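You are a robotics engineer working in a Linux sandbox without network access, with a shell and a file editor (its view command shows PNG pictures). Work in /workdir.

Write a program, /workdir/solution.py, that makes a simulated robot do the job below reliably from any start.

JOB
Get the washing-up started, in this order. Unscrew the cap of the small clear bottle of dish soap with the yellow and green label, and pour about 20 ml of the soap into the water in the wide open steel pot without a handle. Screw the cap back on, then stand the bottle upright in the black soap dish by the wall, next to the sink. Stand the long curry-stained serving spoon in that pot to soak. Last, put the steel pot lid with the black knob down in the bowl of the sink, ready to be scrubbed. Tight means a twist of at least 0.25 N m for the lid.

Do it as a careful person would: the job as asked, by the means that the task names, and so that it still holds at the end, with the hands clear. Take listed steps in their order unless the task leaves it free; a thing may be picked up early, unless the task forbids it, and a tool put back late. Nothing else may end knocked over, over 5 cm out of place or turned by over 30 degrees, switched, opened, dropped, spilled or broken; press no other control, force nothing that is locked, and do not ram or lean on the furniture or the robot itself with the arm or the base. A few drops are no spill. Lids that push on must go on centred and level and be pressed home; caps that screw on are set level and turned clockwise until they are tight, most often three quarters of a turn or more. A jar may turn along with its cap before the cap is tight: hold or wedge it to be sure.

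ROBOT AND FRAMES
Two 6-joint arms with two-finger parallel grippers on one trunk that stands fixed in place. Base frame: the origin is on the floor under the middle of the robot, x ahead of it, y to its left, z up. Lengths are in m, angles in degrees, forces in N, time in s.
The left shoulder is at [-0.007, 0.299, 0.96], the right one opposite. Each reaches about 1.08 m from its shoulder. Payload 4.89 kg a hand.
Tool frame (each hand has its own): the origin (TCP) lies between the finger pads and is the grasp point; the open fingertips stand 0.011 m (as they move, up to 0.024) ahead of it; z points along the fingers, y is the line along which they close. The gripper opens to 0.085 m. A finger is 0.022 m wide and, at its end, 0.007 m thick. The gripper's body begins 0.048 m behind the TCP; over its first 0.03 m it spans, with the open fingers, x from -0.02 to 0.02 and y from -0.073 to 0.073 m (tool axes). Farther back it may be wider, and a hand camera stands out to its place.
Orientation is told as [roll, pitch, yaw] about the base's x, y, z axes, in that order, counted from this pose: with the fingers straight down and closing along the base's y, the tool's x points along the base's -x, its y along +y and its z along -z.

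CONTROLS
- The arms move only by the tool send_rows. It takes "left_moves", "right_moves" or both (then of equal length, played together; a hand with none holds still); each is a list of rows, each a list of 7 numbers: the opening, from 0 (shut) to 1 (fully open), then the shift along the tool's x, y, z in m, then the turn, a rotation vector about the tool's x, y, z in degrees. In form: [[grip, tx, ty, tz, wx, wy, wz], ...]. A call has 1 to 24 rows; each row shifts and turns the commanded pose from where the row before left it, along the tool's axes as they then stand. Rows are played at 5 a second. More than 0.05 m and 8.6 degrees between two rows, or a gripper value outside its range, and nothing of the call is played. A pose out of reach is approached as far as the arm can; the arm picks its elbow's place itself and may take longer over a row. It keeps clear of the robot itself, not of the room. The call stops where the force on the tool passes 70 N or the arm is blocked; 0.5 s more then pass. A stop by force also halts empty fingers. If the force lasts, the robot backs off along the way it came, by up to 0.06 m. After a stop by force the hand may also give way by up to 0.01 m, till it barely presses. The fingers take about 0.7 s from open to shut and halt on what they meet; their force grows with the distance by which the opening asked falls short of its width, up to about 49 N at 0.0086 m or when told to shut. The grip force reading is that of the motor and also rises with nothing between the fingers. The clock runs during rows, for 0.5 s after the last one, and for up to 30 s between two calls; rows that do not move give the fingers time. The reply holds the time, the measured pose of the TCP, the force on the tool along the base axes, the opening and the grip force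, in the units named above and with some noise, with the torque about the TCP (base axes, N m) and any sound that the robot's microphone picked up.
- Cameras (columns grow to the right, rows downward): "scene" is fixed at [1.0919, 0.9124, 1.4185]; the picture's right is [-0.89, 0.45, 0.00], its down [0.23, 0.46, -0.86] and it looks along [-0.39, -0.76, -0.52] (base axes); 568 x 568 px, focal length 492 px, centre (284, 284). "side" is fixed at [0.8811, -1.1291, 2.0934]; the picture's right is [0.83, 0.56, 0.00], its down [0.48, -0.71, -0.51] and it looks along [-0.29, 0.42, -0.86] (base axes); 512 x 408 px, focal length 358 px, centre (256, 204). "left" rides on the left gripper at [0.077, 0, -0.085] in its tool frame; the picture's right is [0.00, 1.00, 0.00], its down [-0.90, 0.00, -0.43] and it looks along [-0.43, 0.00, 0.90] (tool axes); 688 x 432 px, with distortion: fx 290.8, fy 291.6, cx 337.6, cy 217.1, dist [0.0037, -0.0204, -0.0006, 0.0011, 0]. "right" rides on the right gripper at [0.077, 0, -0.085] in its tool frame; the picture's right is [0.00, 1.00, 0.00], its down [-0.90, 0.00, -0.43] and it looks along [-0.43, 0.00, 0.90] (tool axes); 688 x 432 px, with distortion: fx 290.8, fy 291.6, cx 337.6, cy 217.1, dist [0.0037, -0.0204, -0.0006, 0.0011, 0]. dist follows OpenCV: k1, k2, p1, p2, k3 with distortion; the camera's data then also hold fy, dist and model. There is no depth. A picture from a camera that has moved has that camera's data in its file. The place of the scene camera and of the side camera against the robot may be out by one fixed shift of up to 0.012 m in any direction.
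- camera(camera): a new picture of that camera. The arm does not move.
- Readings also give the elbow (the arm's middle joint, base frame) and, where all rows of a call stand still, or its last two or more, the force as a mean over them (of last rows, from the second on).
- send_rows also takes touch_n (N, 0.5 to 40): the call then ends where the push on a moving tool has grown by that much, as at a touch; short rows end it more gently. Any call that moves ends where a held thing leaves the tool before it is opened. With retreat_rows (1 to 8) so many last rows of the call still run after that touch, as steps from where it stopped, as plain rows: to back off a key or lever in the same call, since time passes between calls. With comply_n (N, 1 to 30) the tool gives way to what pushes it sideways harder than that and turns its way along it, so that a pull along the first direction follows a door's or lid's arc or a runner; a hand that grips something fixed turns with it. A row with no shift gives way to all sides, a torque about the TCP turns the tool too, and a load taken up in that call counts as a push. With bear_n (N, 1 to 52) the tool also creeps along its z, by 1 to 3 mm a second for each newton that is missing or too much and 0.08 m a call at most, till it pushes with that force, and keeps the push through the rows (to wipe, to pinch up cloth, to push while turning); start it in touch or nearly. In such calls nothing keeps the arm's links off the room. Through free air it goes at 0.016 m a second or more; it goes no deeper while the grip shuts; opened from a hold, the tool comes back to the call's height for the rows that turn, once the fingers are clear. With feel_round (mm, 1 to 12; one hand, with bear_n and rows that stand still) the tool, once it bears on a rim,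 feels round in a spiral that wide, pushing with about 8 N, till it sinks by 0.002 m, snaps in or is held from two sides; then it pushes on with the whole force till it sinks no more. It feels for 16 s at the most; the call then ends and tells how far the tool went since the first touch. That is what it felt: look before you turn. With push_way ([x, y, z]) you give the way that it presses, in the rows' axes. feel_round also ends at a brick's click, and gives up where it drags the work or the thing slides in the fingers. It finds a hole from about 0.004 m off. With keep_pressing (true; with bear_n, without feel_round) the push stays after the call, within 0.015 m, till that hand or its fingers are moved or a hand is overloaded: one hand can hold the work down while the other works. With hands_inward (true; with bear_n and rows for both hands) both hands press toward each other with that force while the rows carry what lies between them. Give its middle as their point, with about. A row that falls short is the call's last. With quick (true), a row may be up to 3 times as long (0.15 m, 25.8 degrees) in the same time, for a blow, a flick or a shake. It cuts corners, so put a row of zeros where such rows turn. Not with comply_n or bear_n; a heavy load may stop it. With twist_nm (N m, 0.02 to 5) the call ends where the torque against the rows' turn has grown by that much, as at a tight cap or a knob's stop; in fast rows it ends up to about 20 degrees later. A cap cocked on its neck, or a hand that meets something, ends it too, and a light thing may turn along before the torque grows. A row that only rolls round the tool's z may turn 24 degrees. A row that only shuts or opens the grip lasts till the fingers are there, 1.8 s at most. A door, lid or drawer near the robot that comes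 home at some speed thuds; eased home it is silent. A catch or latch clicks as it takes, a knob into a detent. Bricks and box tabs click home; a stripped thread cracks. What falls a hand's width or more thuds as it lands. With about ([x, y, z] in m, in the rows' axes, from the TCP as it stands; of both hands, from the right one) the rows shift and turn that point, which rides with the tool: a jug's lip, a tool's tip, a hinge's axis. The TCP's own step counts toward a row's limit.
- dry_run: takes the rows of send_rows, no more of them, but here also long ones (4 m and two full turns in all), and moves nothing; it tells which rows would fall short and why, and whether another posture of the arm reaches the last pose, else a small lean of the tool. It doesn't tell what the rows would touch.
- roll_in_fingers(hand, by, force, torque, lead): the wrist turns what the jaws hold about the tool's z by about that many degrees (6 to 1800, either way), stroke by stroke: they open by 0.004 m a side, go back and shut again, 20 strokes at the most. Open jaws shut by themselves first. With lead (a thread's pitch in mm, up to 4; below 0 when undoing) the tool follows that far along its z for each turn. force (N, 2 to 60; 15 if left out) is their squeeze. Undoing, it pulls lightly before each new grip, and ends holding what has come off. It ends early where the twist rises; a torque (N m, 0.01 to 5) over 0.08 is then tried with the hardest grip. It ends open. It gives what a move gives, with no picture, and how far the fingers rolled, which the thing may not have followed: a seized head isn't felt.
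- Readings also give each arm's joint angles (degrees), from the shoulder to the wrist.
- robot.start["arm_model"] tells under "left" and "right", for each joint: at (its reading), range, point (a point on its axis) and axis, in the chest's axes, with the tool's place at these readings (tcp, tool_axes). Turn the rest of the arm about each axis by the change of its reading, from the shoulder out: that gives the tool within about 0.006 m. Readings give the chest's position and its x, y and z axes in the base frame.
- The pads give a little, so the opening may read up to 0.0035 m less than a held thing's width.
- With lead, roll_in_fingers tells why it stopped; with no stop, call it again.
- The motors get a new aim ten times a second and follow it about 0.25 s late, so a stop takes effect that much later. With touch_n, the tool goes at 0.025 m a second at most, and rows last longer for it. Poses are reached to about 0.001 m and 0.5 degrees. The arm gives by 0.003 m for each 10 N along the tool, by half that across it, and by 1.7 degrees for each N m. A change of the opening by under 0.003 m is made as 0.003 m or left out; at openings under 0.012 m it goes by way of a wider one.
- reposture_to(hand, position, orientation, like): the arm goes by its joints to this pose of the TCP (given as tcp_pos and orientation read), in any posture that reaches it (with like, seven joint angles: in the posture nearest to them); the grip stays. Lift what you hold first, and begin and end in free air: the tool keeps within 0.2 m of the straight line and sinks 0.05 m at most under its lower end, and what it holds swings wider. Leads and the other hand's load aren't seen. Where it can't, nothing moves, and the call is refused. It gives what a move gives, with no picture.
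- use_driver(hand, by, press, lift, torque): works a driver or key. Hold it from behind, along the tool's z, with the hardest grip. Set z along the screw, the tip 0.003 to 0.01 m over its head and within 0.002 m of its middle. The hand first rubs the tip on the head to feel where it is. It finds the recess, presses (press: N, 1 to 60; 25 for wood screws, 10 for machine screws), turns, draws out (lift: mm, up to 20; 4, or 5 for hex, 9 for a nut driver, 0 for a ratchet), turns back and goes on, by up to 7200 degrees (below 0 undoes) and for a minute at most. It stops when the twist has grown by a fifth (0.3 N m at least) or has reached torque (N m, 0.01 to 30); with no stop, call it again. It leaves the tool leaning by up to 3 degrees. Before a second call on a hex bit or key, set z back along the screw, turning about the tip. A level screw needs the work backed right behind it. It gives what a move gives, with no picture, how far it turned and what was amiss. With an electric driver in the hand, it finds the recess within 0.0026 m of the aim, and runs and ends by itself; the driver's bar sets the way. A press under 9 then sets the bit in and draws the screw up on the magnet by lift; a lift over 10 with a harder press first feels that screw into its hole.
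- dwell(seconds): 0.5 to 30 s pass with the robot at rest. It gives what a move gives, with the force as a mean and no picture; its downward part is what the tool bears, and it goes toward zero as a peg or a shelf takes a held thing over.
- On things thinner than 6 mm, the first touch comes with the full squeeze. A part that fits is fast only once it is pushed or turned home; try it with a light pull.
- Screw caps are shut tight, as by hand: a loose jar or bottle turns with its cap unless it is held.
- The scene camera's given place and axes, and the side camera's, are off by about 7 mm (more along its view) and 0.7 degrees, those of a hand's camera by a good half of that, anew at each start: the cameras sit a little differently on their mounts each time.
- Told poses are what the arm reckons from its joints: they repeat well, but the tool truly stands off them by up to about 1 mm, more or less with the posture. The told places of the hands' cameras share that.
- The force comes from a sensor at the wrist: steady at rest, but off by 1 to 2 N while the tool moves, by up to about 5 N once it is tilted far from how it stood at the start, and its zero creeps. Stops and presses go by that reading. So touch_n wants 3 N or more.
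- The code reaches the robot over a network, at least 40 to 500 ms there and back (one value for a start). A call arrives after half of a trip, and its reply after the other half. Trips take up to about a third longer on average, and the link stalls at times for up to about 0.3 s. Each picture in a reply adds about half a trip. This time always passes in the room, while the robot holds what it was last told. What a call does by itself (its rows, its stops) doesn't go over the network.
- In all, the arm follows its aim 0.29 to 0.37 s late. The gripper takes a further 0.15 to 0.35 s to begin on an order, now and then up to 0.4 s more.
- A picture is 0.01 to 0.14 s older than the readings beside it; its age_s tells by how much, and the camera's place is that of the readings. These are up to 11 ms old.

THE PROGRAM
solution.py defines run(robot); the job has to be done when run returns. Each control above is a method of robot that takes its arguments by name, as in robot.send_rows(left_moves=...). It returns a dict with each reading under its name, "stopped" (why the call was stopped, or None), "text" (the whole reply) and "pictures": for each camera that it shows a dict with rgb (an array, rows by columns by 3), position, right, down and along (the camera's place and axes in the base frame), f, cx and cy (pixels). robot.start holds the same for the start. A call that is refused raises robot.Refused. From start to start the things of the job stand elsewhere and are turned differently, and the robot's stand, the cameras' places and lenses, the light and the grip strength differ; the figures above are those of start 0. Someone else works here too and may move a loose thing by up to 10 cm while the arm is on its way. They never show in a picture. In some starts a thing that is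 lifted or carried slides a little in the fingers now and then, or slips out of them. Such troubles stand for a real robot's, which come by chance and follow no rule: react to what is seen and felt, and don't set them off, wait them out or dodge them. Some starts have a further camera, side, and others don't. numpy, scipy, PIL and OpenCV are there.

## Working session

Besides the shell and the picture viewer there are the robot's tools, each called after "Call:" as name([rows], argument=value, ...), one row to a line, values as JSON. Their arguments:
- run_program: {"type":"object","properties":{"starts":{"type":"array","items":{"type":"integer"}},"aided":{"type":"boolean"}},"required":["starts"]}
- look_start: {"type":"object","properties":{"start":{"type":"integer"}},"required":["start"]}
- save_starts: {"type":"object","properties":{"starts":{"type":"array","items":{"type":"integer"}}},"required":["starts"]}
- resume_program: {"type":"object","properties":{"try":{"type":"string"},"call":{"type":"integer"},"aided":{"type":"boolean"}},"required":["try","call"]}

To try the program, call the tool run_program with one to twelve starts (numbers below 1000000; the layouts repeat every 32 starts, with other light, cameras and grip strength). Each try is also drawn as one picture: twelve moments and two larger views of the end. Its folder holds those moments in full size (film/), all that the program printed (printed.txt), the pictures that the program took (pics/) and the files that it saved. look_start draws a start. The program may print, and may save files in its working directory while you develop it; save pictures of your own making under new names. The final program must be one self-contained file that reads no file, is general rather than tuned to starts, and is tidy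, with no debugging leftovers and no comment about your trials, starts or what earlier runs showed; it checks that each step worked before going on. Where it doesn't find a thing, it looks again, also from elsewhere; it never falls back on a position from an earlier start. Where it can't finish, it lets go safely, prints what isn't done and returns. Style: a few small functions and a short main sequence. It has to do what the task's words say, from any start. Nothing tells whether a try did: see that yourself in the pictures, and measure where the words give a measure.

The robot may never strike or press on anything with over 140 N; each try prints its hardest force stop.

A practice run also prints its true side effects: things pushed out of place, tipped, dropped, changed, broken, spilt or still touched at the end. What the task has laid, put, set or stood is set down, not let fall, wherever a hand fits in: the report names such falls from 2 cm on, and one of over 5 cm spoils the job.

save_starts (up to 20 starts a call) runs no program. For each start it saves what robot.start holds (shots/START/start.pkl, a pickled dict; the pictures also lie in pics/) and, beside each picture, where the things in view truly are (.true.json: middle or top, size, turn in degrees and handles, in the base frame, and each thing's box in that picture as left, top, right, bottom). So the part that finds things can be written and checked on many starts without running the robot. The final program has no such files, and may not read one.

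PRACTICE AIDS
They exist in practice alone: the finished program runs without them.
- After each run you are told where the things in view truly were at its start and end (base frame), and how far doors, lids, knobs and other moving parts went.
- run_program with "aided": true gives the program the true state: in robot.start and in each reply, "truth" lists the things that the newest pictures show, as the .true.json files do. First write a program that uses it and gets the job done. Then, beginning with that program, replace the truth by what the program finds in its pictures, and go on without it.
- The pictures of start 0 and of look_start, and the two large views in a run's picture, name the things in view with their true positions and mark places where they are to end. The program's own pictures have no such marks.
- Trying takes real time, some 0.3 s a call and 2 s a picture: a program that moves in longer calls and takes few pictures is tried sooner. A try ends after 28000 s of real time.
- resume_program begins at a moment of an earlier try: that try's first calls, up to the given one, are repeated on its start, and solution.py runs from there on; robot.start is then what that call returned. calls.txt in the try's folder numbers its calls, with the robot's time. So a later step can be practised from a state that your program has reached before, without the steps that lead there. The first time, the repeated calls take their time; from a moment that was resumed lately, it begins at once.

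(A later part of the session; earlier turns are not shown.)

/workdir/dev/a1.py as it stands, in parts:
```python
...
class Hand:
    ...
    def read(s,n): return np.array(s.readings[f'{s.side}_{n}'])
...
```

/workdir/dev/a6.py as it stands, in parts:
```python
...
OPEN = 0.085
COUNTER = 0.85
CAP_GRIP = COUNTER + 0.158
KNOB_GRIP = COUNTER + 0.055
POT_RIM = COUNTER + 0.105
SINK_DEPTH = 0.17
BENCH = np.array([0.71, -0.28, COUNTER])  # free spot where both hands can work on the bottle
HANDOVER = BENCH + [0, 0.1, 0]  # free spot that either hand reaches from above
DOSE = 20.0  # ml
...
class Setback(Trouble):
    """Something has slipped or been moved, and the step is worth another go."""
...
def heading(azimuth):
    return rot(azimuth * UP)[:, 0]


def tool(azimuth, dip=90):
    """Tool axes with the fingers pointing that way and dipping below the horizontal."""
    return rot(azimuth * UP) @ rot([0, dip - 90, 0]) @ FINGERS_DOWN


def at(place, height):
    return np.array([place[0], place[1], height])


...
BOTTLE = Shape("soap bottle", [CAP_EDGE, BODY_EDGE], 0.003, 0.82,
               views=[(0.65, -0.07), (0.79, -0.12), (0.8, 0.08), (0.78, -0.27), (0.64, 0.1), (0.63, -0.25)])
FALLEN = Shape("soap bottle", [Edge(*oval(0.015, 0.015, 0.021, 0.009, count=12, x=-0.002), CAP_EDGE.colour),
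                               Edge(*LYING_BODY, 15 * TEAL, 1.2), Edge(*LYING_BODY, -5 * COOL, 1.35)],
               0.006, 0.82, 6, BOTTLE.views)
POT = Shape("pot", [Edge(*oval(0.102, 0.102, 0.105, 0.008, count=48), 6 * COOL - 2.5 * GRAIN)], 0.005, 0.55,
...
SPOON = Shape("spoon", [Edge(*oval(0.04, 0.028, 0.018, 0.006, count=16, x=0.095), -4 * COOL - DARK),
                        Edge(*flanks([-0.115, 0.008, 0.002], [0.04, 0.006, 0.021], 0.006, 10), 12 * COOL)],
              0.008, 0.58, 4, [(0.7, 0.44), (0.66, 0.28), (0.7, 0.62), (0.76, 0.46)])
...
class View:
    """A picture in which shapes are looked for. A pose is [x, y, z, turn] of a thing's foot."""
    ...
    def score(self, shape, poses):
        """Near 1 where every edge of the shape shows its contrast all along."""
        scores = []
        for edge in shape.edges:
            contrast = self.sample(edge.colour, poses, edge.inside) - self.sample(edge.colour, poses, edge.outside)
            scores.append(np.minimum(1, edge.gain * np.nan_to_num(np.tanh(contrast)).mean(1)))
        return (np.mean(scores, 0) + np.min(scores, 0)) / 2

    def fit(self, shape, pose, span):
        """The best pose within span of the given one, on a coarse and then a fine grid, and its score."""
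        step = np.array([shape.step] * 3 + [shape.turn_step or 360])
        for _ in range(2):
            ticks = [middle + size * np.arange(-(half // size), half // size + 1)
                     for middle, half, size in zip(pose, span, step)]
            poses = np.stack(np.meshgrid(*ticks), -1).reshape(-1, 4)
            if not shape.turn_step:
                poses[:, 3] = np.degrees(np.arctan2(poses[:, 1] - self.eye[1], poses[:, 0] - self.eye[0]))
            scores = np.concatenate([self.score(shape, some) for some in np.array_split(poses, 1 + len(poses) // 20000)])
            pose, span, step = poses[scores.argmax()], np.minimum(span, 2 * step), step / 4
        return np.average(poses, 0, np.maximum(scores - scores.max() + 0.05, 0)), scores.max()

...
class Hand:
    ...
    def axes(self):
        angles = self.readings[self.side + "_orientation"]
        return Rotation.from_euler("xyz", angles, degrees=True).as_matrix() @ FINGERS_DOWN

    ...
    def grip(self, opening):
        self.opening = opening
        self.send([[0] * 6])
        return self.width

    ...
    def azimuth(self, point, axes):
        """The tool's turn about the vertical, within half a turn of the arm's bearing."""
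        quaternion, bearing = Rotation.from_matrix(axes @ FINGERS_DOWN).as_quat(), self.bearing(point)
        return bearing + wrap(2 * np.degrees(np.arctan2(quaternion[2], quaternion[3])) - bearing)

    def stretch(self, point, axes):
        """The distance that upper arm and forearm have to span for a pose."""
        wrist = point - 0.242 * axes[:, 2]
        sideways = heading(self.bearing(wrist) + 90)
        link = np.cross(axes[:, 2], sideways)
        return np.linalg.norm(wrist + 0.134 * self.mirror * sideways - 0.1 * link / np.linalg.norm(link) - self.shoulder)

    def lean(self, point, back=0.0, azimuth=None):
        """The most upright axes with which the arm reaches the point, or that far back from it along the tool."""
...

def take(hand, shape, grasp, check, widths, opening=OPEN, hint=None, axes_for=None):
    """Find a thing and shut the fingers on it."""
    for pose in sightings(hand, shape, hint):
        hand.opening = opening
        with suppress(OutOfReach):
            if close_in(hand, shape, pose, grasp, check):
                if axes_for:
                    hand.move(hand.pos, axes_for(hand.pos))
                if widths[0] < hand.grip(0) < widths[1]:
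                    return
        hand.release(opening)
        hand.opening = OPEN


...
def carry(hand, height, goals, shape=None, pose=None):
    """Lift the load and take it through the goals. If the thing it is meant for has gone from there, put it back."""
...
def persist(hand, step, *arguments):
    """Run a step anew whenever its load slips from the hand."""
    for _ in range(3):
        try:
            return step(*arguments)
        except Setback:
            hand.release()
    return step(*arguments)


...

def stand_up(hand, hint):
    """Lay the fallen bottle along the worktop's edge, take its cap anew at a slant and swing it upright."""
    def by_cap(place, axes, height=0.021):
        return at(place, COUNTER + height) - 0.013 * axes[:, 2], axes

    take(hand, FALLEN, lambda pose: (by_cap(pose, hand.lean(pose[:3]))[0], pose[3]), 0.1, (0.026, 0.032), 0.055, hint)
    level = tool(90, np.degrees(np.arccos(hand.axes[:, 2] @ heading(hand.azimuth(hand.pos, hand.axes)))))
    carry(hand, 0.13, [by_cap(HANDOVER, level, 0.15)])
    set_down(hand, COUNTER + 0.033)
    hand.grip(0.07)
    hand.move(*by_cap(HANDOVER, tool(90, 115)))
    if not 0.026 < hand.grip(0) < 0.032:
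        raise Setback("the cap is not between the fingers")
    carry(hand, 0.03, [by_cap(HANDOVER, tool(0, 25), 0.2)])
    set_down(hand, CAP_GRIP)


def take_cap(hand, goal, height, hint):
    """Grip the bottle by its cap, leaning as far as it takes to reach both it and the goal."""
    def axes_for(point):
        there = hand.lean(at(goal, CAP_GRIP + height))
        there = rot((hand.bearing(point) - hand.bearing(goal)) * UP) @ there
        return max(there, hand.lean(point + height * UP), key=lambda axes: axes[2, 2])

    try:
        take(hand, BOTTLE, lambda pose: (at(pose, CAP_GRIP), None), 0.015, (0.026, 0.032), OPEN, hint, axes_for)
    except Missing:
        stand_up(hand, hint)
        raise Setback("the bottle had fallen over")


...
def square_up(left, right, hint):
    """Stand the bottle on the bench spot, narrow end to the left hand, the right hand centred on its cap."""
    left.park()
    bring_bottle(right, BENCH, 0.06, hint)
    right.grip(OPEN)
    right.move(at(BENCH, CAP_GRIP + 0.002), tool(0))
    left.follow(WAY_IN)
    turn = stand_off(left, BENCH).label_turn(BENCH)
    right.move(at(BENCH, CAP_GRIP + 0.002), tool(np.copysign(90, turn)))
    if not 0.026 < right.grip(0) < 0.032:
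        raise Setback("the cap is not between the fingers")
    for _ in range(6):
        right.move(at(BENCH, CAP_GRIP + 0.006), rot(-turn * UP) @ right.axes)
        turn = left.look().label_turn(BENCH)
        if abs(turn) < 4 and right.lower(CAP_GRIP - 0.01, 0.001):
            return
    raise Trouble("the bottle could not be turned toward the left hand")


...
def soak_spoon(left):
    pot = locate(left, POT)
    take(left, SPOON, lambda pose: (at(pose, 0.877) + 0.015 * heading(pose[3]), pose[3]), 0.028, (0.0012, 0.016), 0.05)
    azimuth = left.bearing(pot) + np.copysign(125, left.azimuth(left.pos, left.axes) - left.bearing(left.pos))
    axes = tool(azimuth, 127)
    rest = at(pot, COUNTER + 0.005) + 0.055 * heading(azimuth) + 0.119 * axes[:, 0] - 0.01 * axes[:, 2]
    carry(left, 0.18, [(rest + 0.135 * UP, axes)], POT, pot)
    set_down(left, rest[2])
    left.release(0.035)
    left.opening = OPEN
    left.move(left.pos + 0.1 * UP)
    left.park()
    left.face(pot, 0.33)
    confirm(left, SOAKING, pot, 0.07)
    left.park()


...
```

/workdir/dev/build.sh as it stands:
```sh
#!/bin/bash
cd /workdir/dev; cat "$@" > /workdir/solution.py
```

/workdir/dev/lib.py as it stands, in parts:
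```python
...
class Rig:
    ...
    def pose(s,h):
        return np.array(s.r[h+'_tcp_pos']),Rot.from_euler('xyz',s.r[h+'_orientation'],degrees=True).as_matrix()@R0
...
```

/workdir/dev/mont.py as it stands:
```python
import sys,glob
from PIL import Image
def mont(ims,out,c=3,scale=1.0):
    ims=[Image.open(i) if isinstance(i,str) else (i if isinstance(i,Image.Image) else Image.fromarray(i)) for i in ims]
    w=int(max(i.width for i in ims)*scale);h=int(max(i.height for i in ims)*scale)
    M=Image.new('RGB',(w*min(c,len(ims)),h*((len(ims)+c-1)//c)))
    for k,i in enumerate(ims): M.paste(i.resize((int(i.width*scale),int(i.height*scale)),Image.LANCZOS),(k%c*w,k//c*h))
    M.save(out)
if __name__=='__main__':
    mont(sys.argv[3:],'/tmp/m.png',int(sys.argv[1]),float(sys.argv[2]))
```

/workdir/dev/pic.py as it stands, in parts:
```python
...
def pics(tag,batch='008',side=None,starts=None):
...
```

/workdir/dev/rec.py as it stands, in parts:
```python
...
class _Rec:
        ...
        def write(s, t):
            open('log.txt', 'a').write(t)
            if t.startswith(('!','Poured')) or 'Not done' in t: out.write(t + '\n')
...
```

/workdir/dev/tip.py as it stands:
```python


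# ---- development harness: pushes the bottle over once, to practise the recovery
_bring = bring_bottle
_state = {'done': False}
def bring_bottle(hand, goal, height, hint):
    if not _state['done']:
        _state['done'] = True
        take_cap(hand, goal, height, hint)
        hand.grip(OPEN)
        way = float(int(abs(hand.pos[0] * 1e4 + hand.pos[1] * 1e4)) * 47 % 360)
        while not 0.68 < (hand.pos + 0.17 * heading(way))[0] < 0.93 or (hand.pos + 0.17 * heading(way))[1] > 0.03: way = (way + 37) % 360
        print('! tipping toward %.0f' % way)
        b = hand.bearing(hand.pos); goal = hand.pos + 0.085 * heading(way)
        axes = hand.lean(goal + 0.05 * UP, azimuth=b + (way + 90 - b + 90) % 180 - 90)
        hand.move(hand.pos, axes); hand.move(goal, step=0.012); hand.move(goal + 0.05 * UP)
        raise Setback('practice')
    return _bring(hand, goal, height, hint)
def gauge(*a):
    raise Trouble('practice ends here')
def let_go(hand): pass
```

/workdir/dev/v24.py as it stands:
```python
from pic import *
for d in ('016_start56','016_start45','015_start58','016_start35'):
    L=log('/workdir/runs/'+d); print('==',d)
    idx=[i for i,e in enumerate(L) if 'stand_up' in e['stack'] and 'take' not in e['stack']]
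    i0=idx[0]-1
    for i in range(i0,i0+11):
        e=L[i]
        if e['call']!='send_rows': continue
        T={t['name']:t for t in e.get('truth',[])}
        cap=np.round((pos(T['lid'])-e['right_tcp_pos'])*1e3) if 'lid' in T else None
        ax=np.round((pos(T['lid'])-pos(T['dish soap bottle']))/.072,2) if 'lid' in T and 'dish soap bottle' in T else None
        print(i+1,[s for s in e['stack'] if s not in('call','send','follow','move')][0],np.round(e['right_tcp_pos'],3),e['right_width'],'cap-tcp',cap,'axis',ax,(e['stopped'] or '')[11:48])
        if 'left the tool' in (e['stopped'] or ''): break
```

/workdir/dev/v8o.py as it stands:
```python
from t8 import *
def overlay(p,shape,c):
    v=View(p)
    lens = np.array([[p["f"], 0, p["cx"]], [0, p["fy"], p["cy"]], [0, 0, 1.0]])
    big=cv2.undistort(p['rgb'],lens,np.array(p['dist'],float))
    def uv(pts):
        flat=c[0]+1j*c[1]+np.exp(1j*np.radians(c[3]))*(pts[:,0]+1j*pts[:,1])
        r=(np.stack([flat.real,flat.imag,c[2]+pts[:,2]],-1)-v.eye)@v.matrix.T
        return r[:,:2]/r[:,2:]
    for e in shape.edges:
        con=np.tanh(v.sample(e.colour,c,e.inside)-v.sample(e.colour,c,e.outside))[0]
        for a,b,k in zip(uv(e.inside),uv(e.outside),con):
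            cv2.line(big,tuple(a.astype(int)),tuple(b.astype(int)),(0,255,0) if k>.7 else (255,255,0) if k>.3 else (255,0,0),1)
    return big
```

```bash
cd /workdir/dev; python3 - <<'E'
s=open('a6.py').read()
def rep(a,b):
    global s
    assert s.count(a)==1,(a,s.count(a)); s=s.replace(a,b)
rep("HANDOVER = BENCH + [0, 0.1, 0]","HANDOVER = np.array([0.7, -0.165, COUNTER])")
rep('''    level = tool(90, np.degrees(np.arccos(hand.axes[:, 2] @ heading(hand.azimuth(hand.pos, hand.axes)))))
    carry(hand, 0.13, [by_cap(HANDOVER, level, 0.15)])
''','''    azimuth = hand.azimuth(hand.pos, hand.axes)
    dip = np.degrees(np.arccos(hand.axes[:, 2] @ heading(azimuth)))
    carry(hand, 0.14, [by_cap(HANDOVER, axes, 0.15) for axes in (tool(azimuth), tool(90), tool(90, dip))])
''')
rep('''    take(hand, FALLEN, lambda pose: (by_cap(pose, hand.lean(pose[:3]))[0], pose[3]), 0.1, (0.026, 0.032), 0.055, hint)
''','''    take(hand, FALLEN, lambda pose: (by_cap(pose, hand.lean(pose[:3]))[0], pose[3]), 0.1, CAP_WIDTHS, 0.055, hint)
''')
rep("CAP_GRIP = COUNTER + 0.158\n","CAP_GRIP = COUNTER + 0.158\nCAP_WIDTHS = (0.026, 0.032)\n")
rep("0.015, (0.026, 0.032), OPEN, hint, axes_for)","0.015, CAP_WIDTHS, OPEN, hint, axes_for)")
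rep('''    if not 0.026 < hand.grip(0) < 0.032:
        raise Setback("the cap is not between the fingers")
    carry(hand, 0.03''','''    grip_cap(hand)
    carry(hand, 0.03''')
rep('''    if not 0.026 < right.grip(0) < 0.032:
        raise Setback("the cap is not between the fingers")
''','''    grip_cap(right)
''')
rep('''def stand_up(hand, hint):''','''def grip_cap(hand):
    if not CAP_WIDTHS[0] < hand.grip(0) < CAP_WIDTHS[1]:
        raise Setback("the cap is not between the fingers")


def stand_up(hand, hint):''')
open('a6.py','w').write(s)
E
./build.sh a6.py tip.py rec.py
```

```text
(no output)
```

Call:
run_program(starts=[37,69,52], aided=true)

```text
start 37: the program ran to its end; ended at 326 s after 183 calls; force stops 0; side effects: dish soap/cap is still touched; picture: runs/017_start37/film.png
truly, at the start (base frame, m): dish soap bottle middle [0.947, 0.148, 0.93], turned -25.0 degrees; rice pot middle [0.747, 0.166, 0.902], turned -104.0 degrees; black soap dish top [0.605, -1.234, 0.854], turned 180.0 degrees; serving spoon middle [0.753, 0.597, 0.861], turned 142.0 degrees; pot lid middle [0.674, -0.936, 0.878], turned 42.0 degrees; sink top [0.19, -1.05, 0.68], turned -180.0 degrees
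truly, at the end (base frame, m): dish soap bottle middle [0.713, -0.281, 0.93], turned -1.0 degrees; rice pot middle [0.747, 0.166, 0.902], turned -104.0 degrees; black soap dish top [0.605, -1.234, 0.854], turned 180.0 degrees; serving spoon middle [0.753, 0.597, 0.861], turned 142.0 degrees; pot lid middle [0.674, -0.936, 0.878], turned 42.0 degrees; sink top [0.19, -1.05, 0.68], turned -180.0 degrees; lid middle [0.713, -0.28, 1.003], turned -1.0 degrees; dal bowl middle [1.015, -0.215, 0.872], turned -180.0 degrees; curd bowl middle [0.975, -0.095, 0.872], turned -180.0 degrees
truly, parts that move: spray bottle trigger turns from 0 (shut) to 20 (open) degrees: -0 at the start, -0 to -0 on the way, -0 at the end; soap dispenser pump slides from 0 (shut) to 13 (open) mm: -0 at the start, -0 to -0 on the way, -0 at the end
! tipping toward 225
! setback: practice
! setback: the cap is not between the fingers
! setback: the bottle had fallen over
Not done: soap into the pot and cap back on; bottle into the soap dish; spoon into the pot; lid into the sink (practice ends here).

start 69: the program ran to its end; ended at 197 s after 125 calls; force stops 0; side effects: dish soap tipped; picture: runs/017_start69/film.png
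truly, at the start (base frame, m): dish soap bottle middle [0.947, 0.148, 0.93], turned -25.0 degrees; rice pot middle [0.747, 0.166, 0.902], turned -104.0 degrees; black soap dish top [0.605, -1.234, 0.854], turned 180.0 degrees; serving spoon middle [0.753, 0.597, 0.861], turned 142.0 degrees; rice pot top [0.747, 0.166, 0.854], turned -104.0 degrees; pot lid middle [0.674, -0.936, 0.878], turned 42.0 degrees
truly, at the end (base frame, m): dish soap bottle middle [0.9, 0.061, 0.871], turned -33.0 degrees; rice pot middle [0.747, 0.166, 0.902], turned -104.0 degrees; black soap dish top [0.605, -1.234, 0.854], turned 180.0 degrees; serving spoon middle [0.753, 0.597, 0.861], turned 142.0 degrees; rice pot top [0.747, 0.166, 0.854], turned -104.0 degrees; pot lid middle [0.674, -0.936, 0.878], turned 42.0 degrees
truly, parts that move: spray bottle trigger turns from 0 (shut) to 20 (open) degrees: -0 at the start, -0 to -0 on the way, -0 at the end; soap dispenser pump slides from 0 (shut) to 13 (open) mm: -0 at the start, -0 to -0 on the way, -0 at the end
! tipping toward 237
! setback: practice
Not done: soap into the pot and cap back on; bottle into the soap dish; spoon into the pot; lid into the sink (the soap bottle could not be found or taken).

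start 52: the program ran to its end; ended at 174 s after 100 calls; force stops 0; side effects: dish soap tipped; picture: runs/017_start52/film.png
truly, at the start (base frame, m): dish soap bottle middle [0.656, -0.106, 0.93], turned -23.0 degrees; rice pot middle [0.728, 0.083, 0.902], turned -97.0 degrees; black soap dish top [0.555, -1.334, 0.854], turned 180.0 degrees; serving spoon middle [0.714, 0.465, 0.861], turned -112.0 degrees; rice pot top [0.728, 0.083, 0.854], turned -97.0 degrees; pot lid middle [0.519, -0.931, 0.878], turned -97.0 degrees; sink top [0.14, -1.15, 0.68], turned -180.0 degrees; lid middle [0.656, -0.106, 1.002], turned -23.0 degrees
truly, at the end (base frame, m): dish soap bottle middle [0.69, -0.057, 0.92], turned -30.0 degrees; rice pot middle [0.728, 0.083, 0.902], turned -97.0 degrees; black soap dish top [0.555, -1.334, 0.854], turned 180.0 degrees; serving spoon middle [0.714, 0.465, 0.861], turned -112.0 degrees; rice pot top [0.728, 0.083, 0.854], turned -97.0 degrees; pot lid middle [0.519, -0.931, 0.878], turned -97.0 degrees; sink top [0.14, -1.15, 0.68], turned -180.0 degrees; lid middle [0.719, -0.017, 0.972], turned -30.0 degrees
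truly, parts that move: soap dispenser pump slides from 0 (shut) to 13 (open) mm: -0 at the start, -0 to -0 on the way, -0 at the end
! tipping toward 34
! setback: practice
Not done: soap into the pot and cap back on; bottle into the soap dish; spoon into the pot; lid into the sink (the soap bottle could not be found or taken).
```

```bash
cd /workdir; for s in 69; do echo == $s; awk '/setback: practice/{f=1} f' runs/017_start$s/log.txt | awk '/^PIC/{p=$2" "substr($4,1,8); su=($4 ~ /stand_up/); next} su{print p, $0}' | sed 's/<take_cap.*lambda>//; s/soap bottle//; s/  */ /g; s/the force on the tool changed by as much as//' | cut -c1-150 | head -6; done; cd dev; sed -i "s/for d in (.*/for d in ('017_start37',):/; s/right_/left_/g" v24.py; python3 v24.py | cut -c1-130; cat > v25.py <<'E'
from pic import *
from a6 import *
from v8o import overlay
P=pics('close_in<take<stand_up.*','017',starts=[69])[:2]; ims=[]
for p in P:
    v=View(p); c,sc=v.fit(FALLEN,[.86,0,COUNTER,-120],[.1,.1,0,30]); ims.append(overlay(p,FALLEN,c))
    print([round(float(v.score(FALLEN._replace(edges=[e]),c)[0]),2) for e in FALLEN.edges])
mont(ims[:1],'/tmp/a.png',1)
E
python3 v25.py
```

```text
== 69
57 sighting fit [ 0.8542 0.0004 0.85 -125.2073] 0.99 
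59 close_in fit [ 0.8649 0.0004 0.85 -123.3318] 0.82 LOW
63 sighting fit [ 0.8544 0.0009 0.85 -125.831 ] 0.99 
65 close_in fit [ 0.864 0.0027 0.85 -123.7251] 0.82 
67 close_in fit [ 0.863 -0.0054 0.85 -123.4439] 0.8 LOW
71 sighting fit [ 0.858 0.0041 0.85 -119.5222] 0.8 LOW
== 017_start37
63 grip [ 0.915 -0.029  0.883] 0.0297 cap-tcp [ 4.  5. -7.] axis [-0.33 -0.96 -0.01] 
64 carry [ 0.915 -0.029  1.023] 0.0297 cap-tcp [ 4.  6. -7.] axis [-0.33 -0.94 -0.01] 
65 carry [ 0.7   -0.165  1.012] 0.0297 cap-tcp [-6. -1. -8.] axis [ 1.    0.14 -0.01] 
66 carry [ 0.699 -0.165  1.011] 0.0297 cap-tcp [-0. -6. -7.] axis [0.07 1.   0.03] 
67 lower [ 0.7   -0.165  0.924] 0.0297 cap-tcp [ 0. -6. -7.] axis [0.08 1.   0.03] 
68 lower [ 0.7   -0.166  0.886] 0.0297 cap-tcp [-0. -6. -7.] axis [0.07 1.   0.  ] row 21 (left hand): the force on the 
69 lower [ 0.7   -0.166  0.886] 0.0297 cap-tcp [-0. -6. -7.] axis [0.07 1.   0.  ] row 3 (left hand): the force on the t
70 grip [ 0.7   -0.166  0.886] 0.0704 cap-tcp [-18.  -5. -15.] axis [0.22 0.99 0.  ] 
71 stand_up [ 0.7   -0.16   0.883] 0.0704 cap-tcp [-18. -11. -12.] axis [0.22 0.99 0.  ] 
72 grip [ 0.7   -0.159  0.883] 0.0323 cap-tcp [ -1. -20. -12.] axis [0.42 0.92 0.  ] 
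73 grip [ 0.7   -0.16   0.883] 0.0847 cap-tcp [ -0. -19. -12.] axis [0.42 0.93 0.  ] 
[0.97, 0.81, 0.68]
[0.99, 0.79, 0.7]
```

View /tmp/a.png

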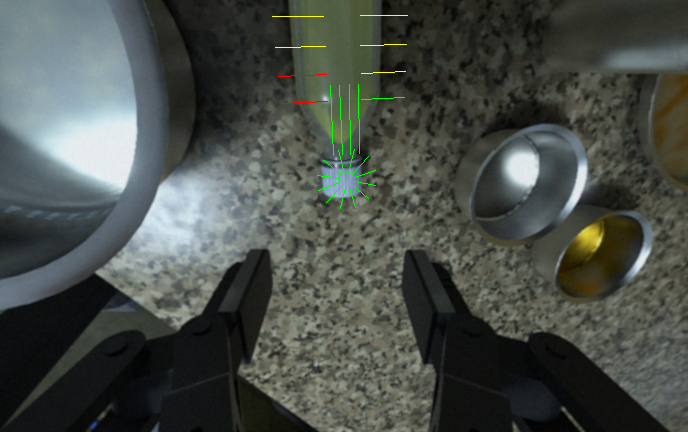

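```bash
cd /workdir/dev; python3 - <<'E'
s=open('a6.py').read()
def rep(a,b):
    global s
    assert s.count(a)==1,(a,s.count(a)); s=s.replace(a,b)
rep("0.006, 0.82, 6, BOTTLE.views","0.006, 0.75, 6, BOTTLE.views")
rep("CAP_WIDTHS = (0.026, 0.032)","CAP_WIDTHS = (0.026, 0.034)")
rep("KNOB_GRIP = COUNTER + 0.055\n","KNOB_GRIP = COUNTER + 0.055\nSPOON_GRIP = COUNTER + 0.027\n")
rep('''    take(left, SPOON, lambda pose: (at(pose, 0.877) + 0.015 * heading(pose[3]), pose[3]), 0.028, (0.0012, 0.016), 0.05)
''','''    take(left, SPOON, lambda pose: (at(pose, SPOON_GRIP) + 0.015 * heading(pose[3]), pose[3]), 0.028, (0.0012, 0.016),
         opening=0.05)
''')
rep('''    """Run a step anew whenever its load slips from the hand."""
    for _ in range(3):''','''    """Run a step anew after each setback, a few times at most."""
    for _ in range(5):''')
rep('''def take(hand, shape, grasp, check, widths, opening=OPEN, hint=None, axes_for=None):
    """Find a thing and shut the fingers on it."""''','''def take(hand, shape, grasp, check, widths, opening=OPEN, hint=None, axes_for=None):
    """Find a thing and shut the fingers on it, to a width between the given two.

    grasp gives the point and the azimuth for a pose of the thing; the last look is taken check short of that point.
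    """''')
rep('''            scores = np.concatenate([self.score(shape, some) for some in np.array_split(poses, 1 + len(poses) // 20000)])
''','''            batches = np.array_split(poses, 1 + len(poses) // 20000)
            scores = np.concatenate([self.score(shape, batch) for batch in batches])
''')
rep('''        return np.linalg.norm(wrist + 0.134 * self.mirror * sideways - 0.1 * link / np.linalg.norm(link) - self.shoulder)
''','''        forearm_end = wrist + 0.134 * self.mirror * sideways - 0.1 * link / np.linalg.norm(link)
        return np.linalg.norm(forearm_end - self.shoulder)
''')
open('a6.py','w').write(s)
E
./build.sh a6.py; awk 'length>120{print FILENAME": "FNR}' ../solution.py; python3 -m pyflakes ../solution.py 2>&1 | head -3; python3 -c "import sys;sys.path.insert(0,'/workdir');import solution"; rm -rf /workdir/__pycache__; wc -l ../solution.py; grep -n -i -E "print|open\(|truth|start\b" ../solution.py | cut -c1-130; md5sum ../solution.py
```

```text
python3.13: No module named pyflakes
707 ../solution.py
1:"""Start the washing-up: soap into the pot, bottle into its dish, spoon into the pot, lid into the sink.
94:def line(start, end, outward, count=6):
95:    return np.array([np.linspace(start, end, count) + sign * np.array(outward) for sign in (-1, 1)])
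98:def flanks(start, end, gap, count=6):
99:    left = line(start, end, [0, gap, 0], count)
230:        self.shoulder = np.add(robot.start["arm_model"][side]["point"][0], robot.start["chest position"])
404:    start = hand.pos
405:    way = [(start + height * UP, hand.axes), *goals]
410:        set_down(hand, start[2])
621:            print(f"Poured {full - level:.0f} ml of soap.")
694:    readings = dict(robot.start)
706:            print(f"Not done: {'; '.join(name for name, _ in steps[done:])} ({trouble}).")
423b6fb99173449f6c7e55160f530c09  ../solution.py
```

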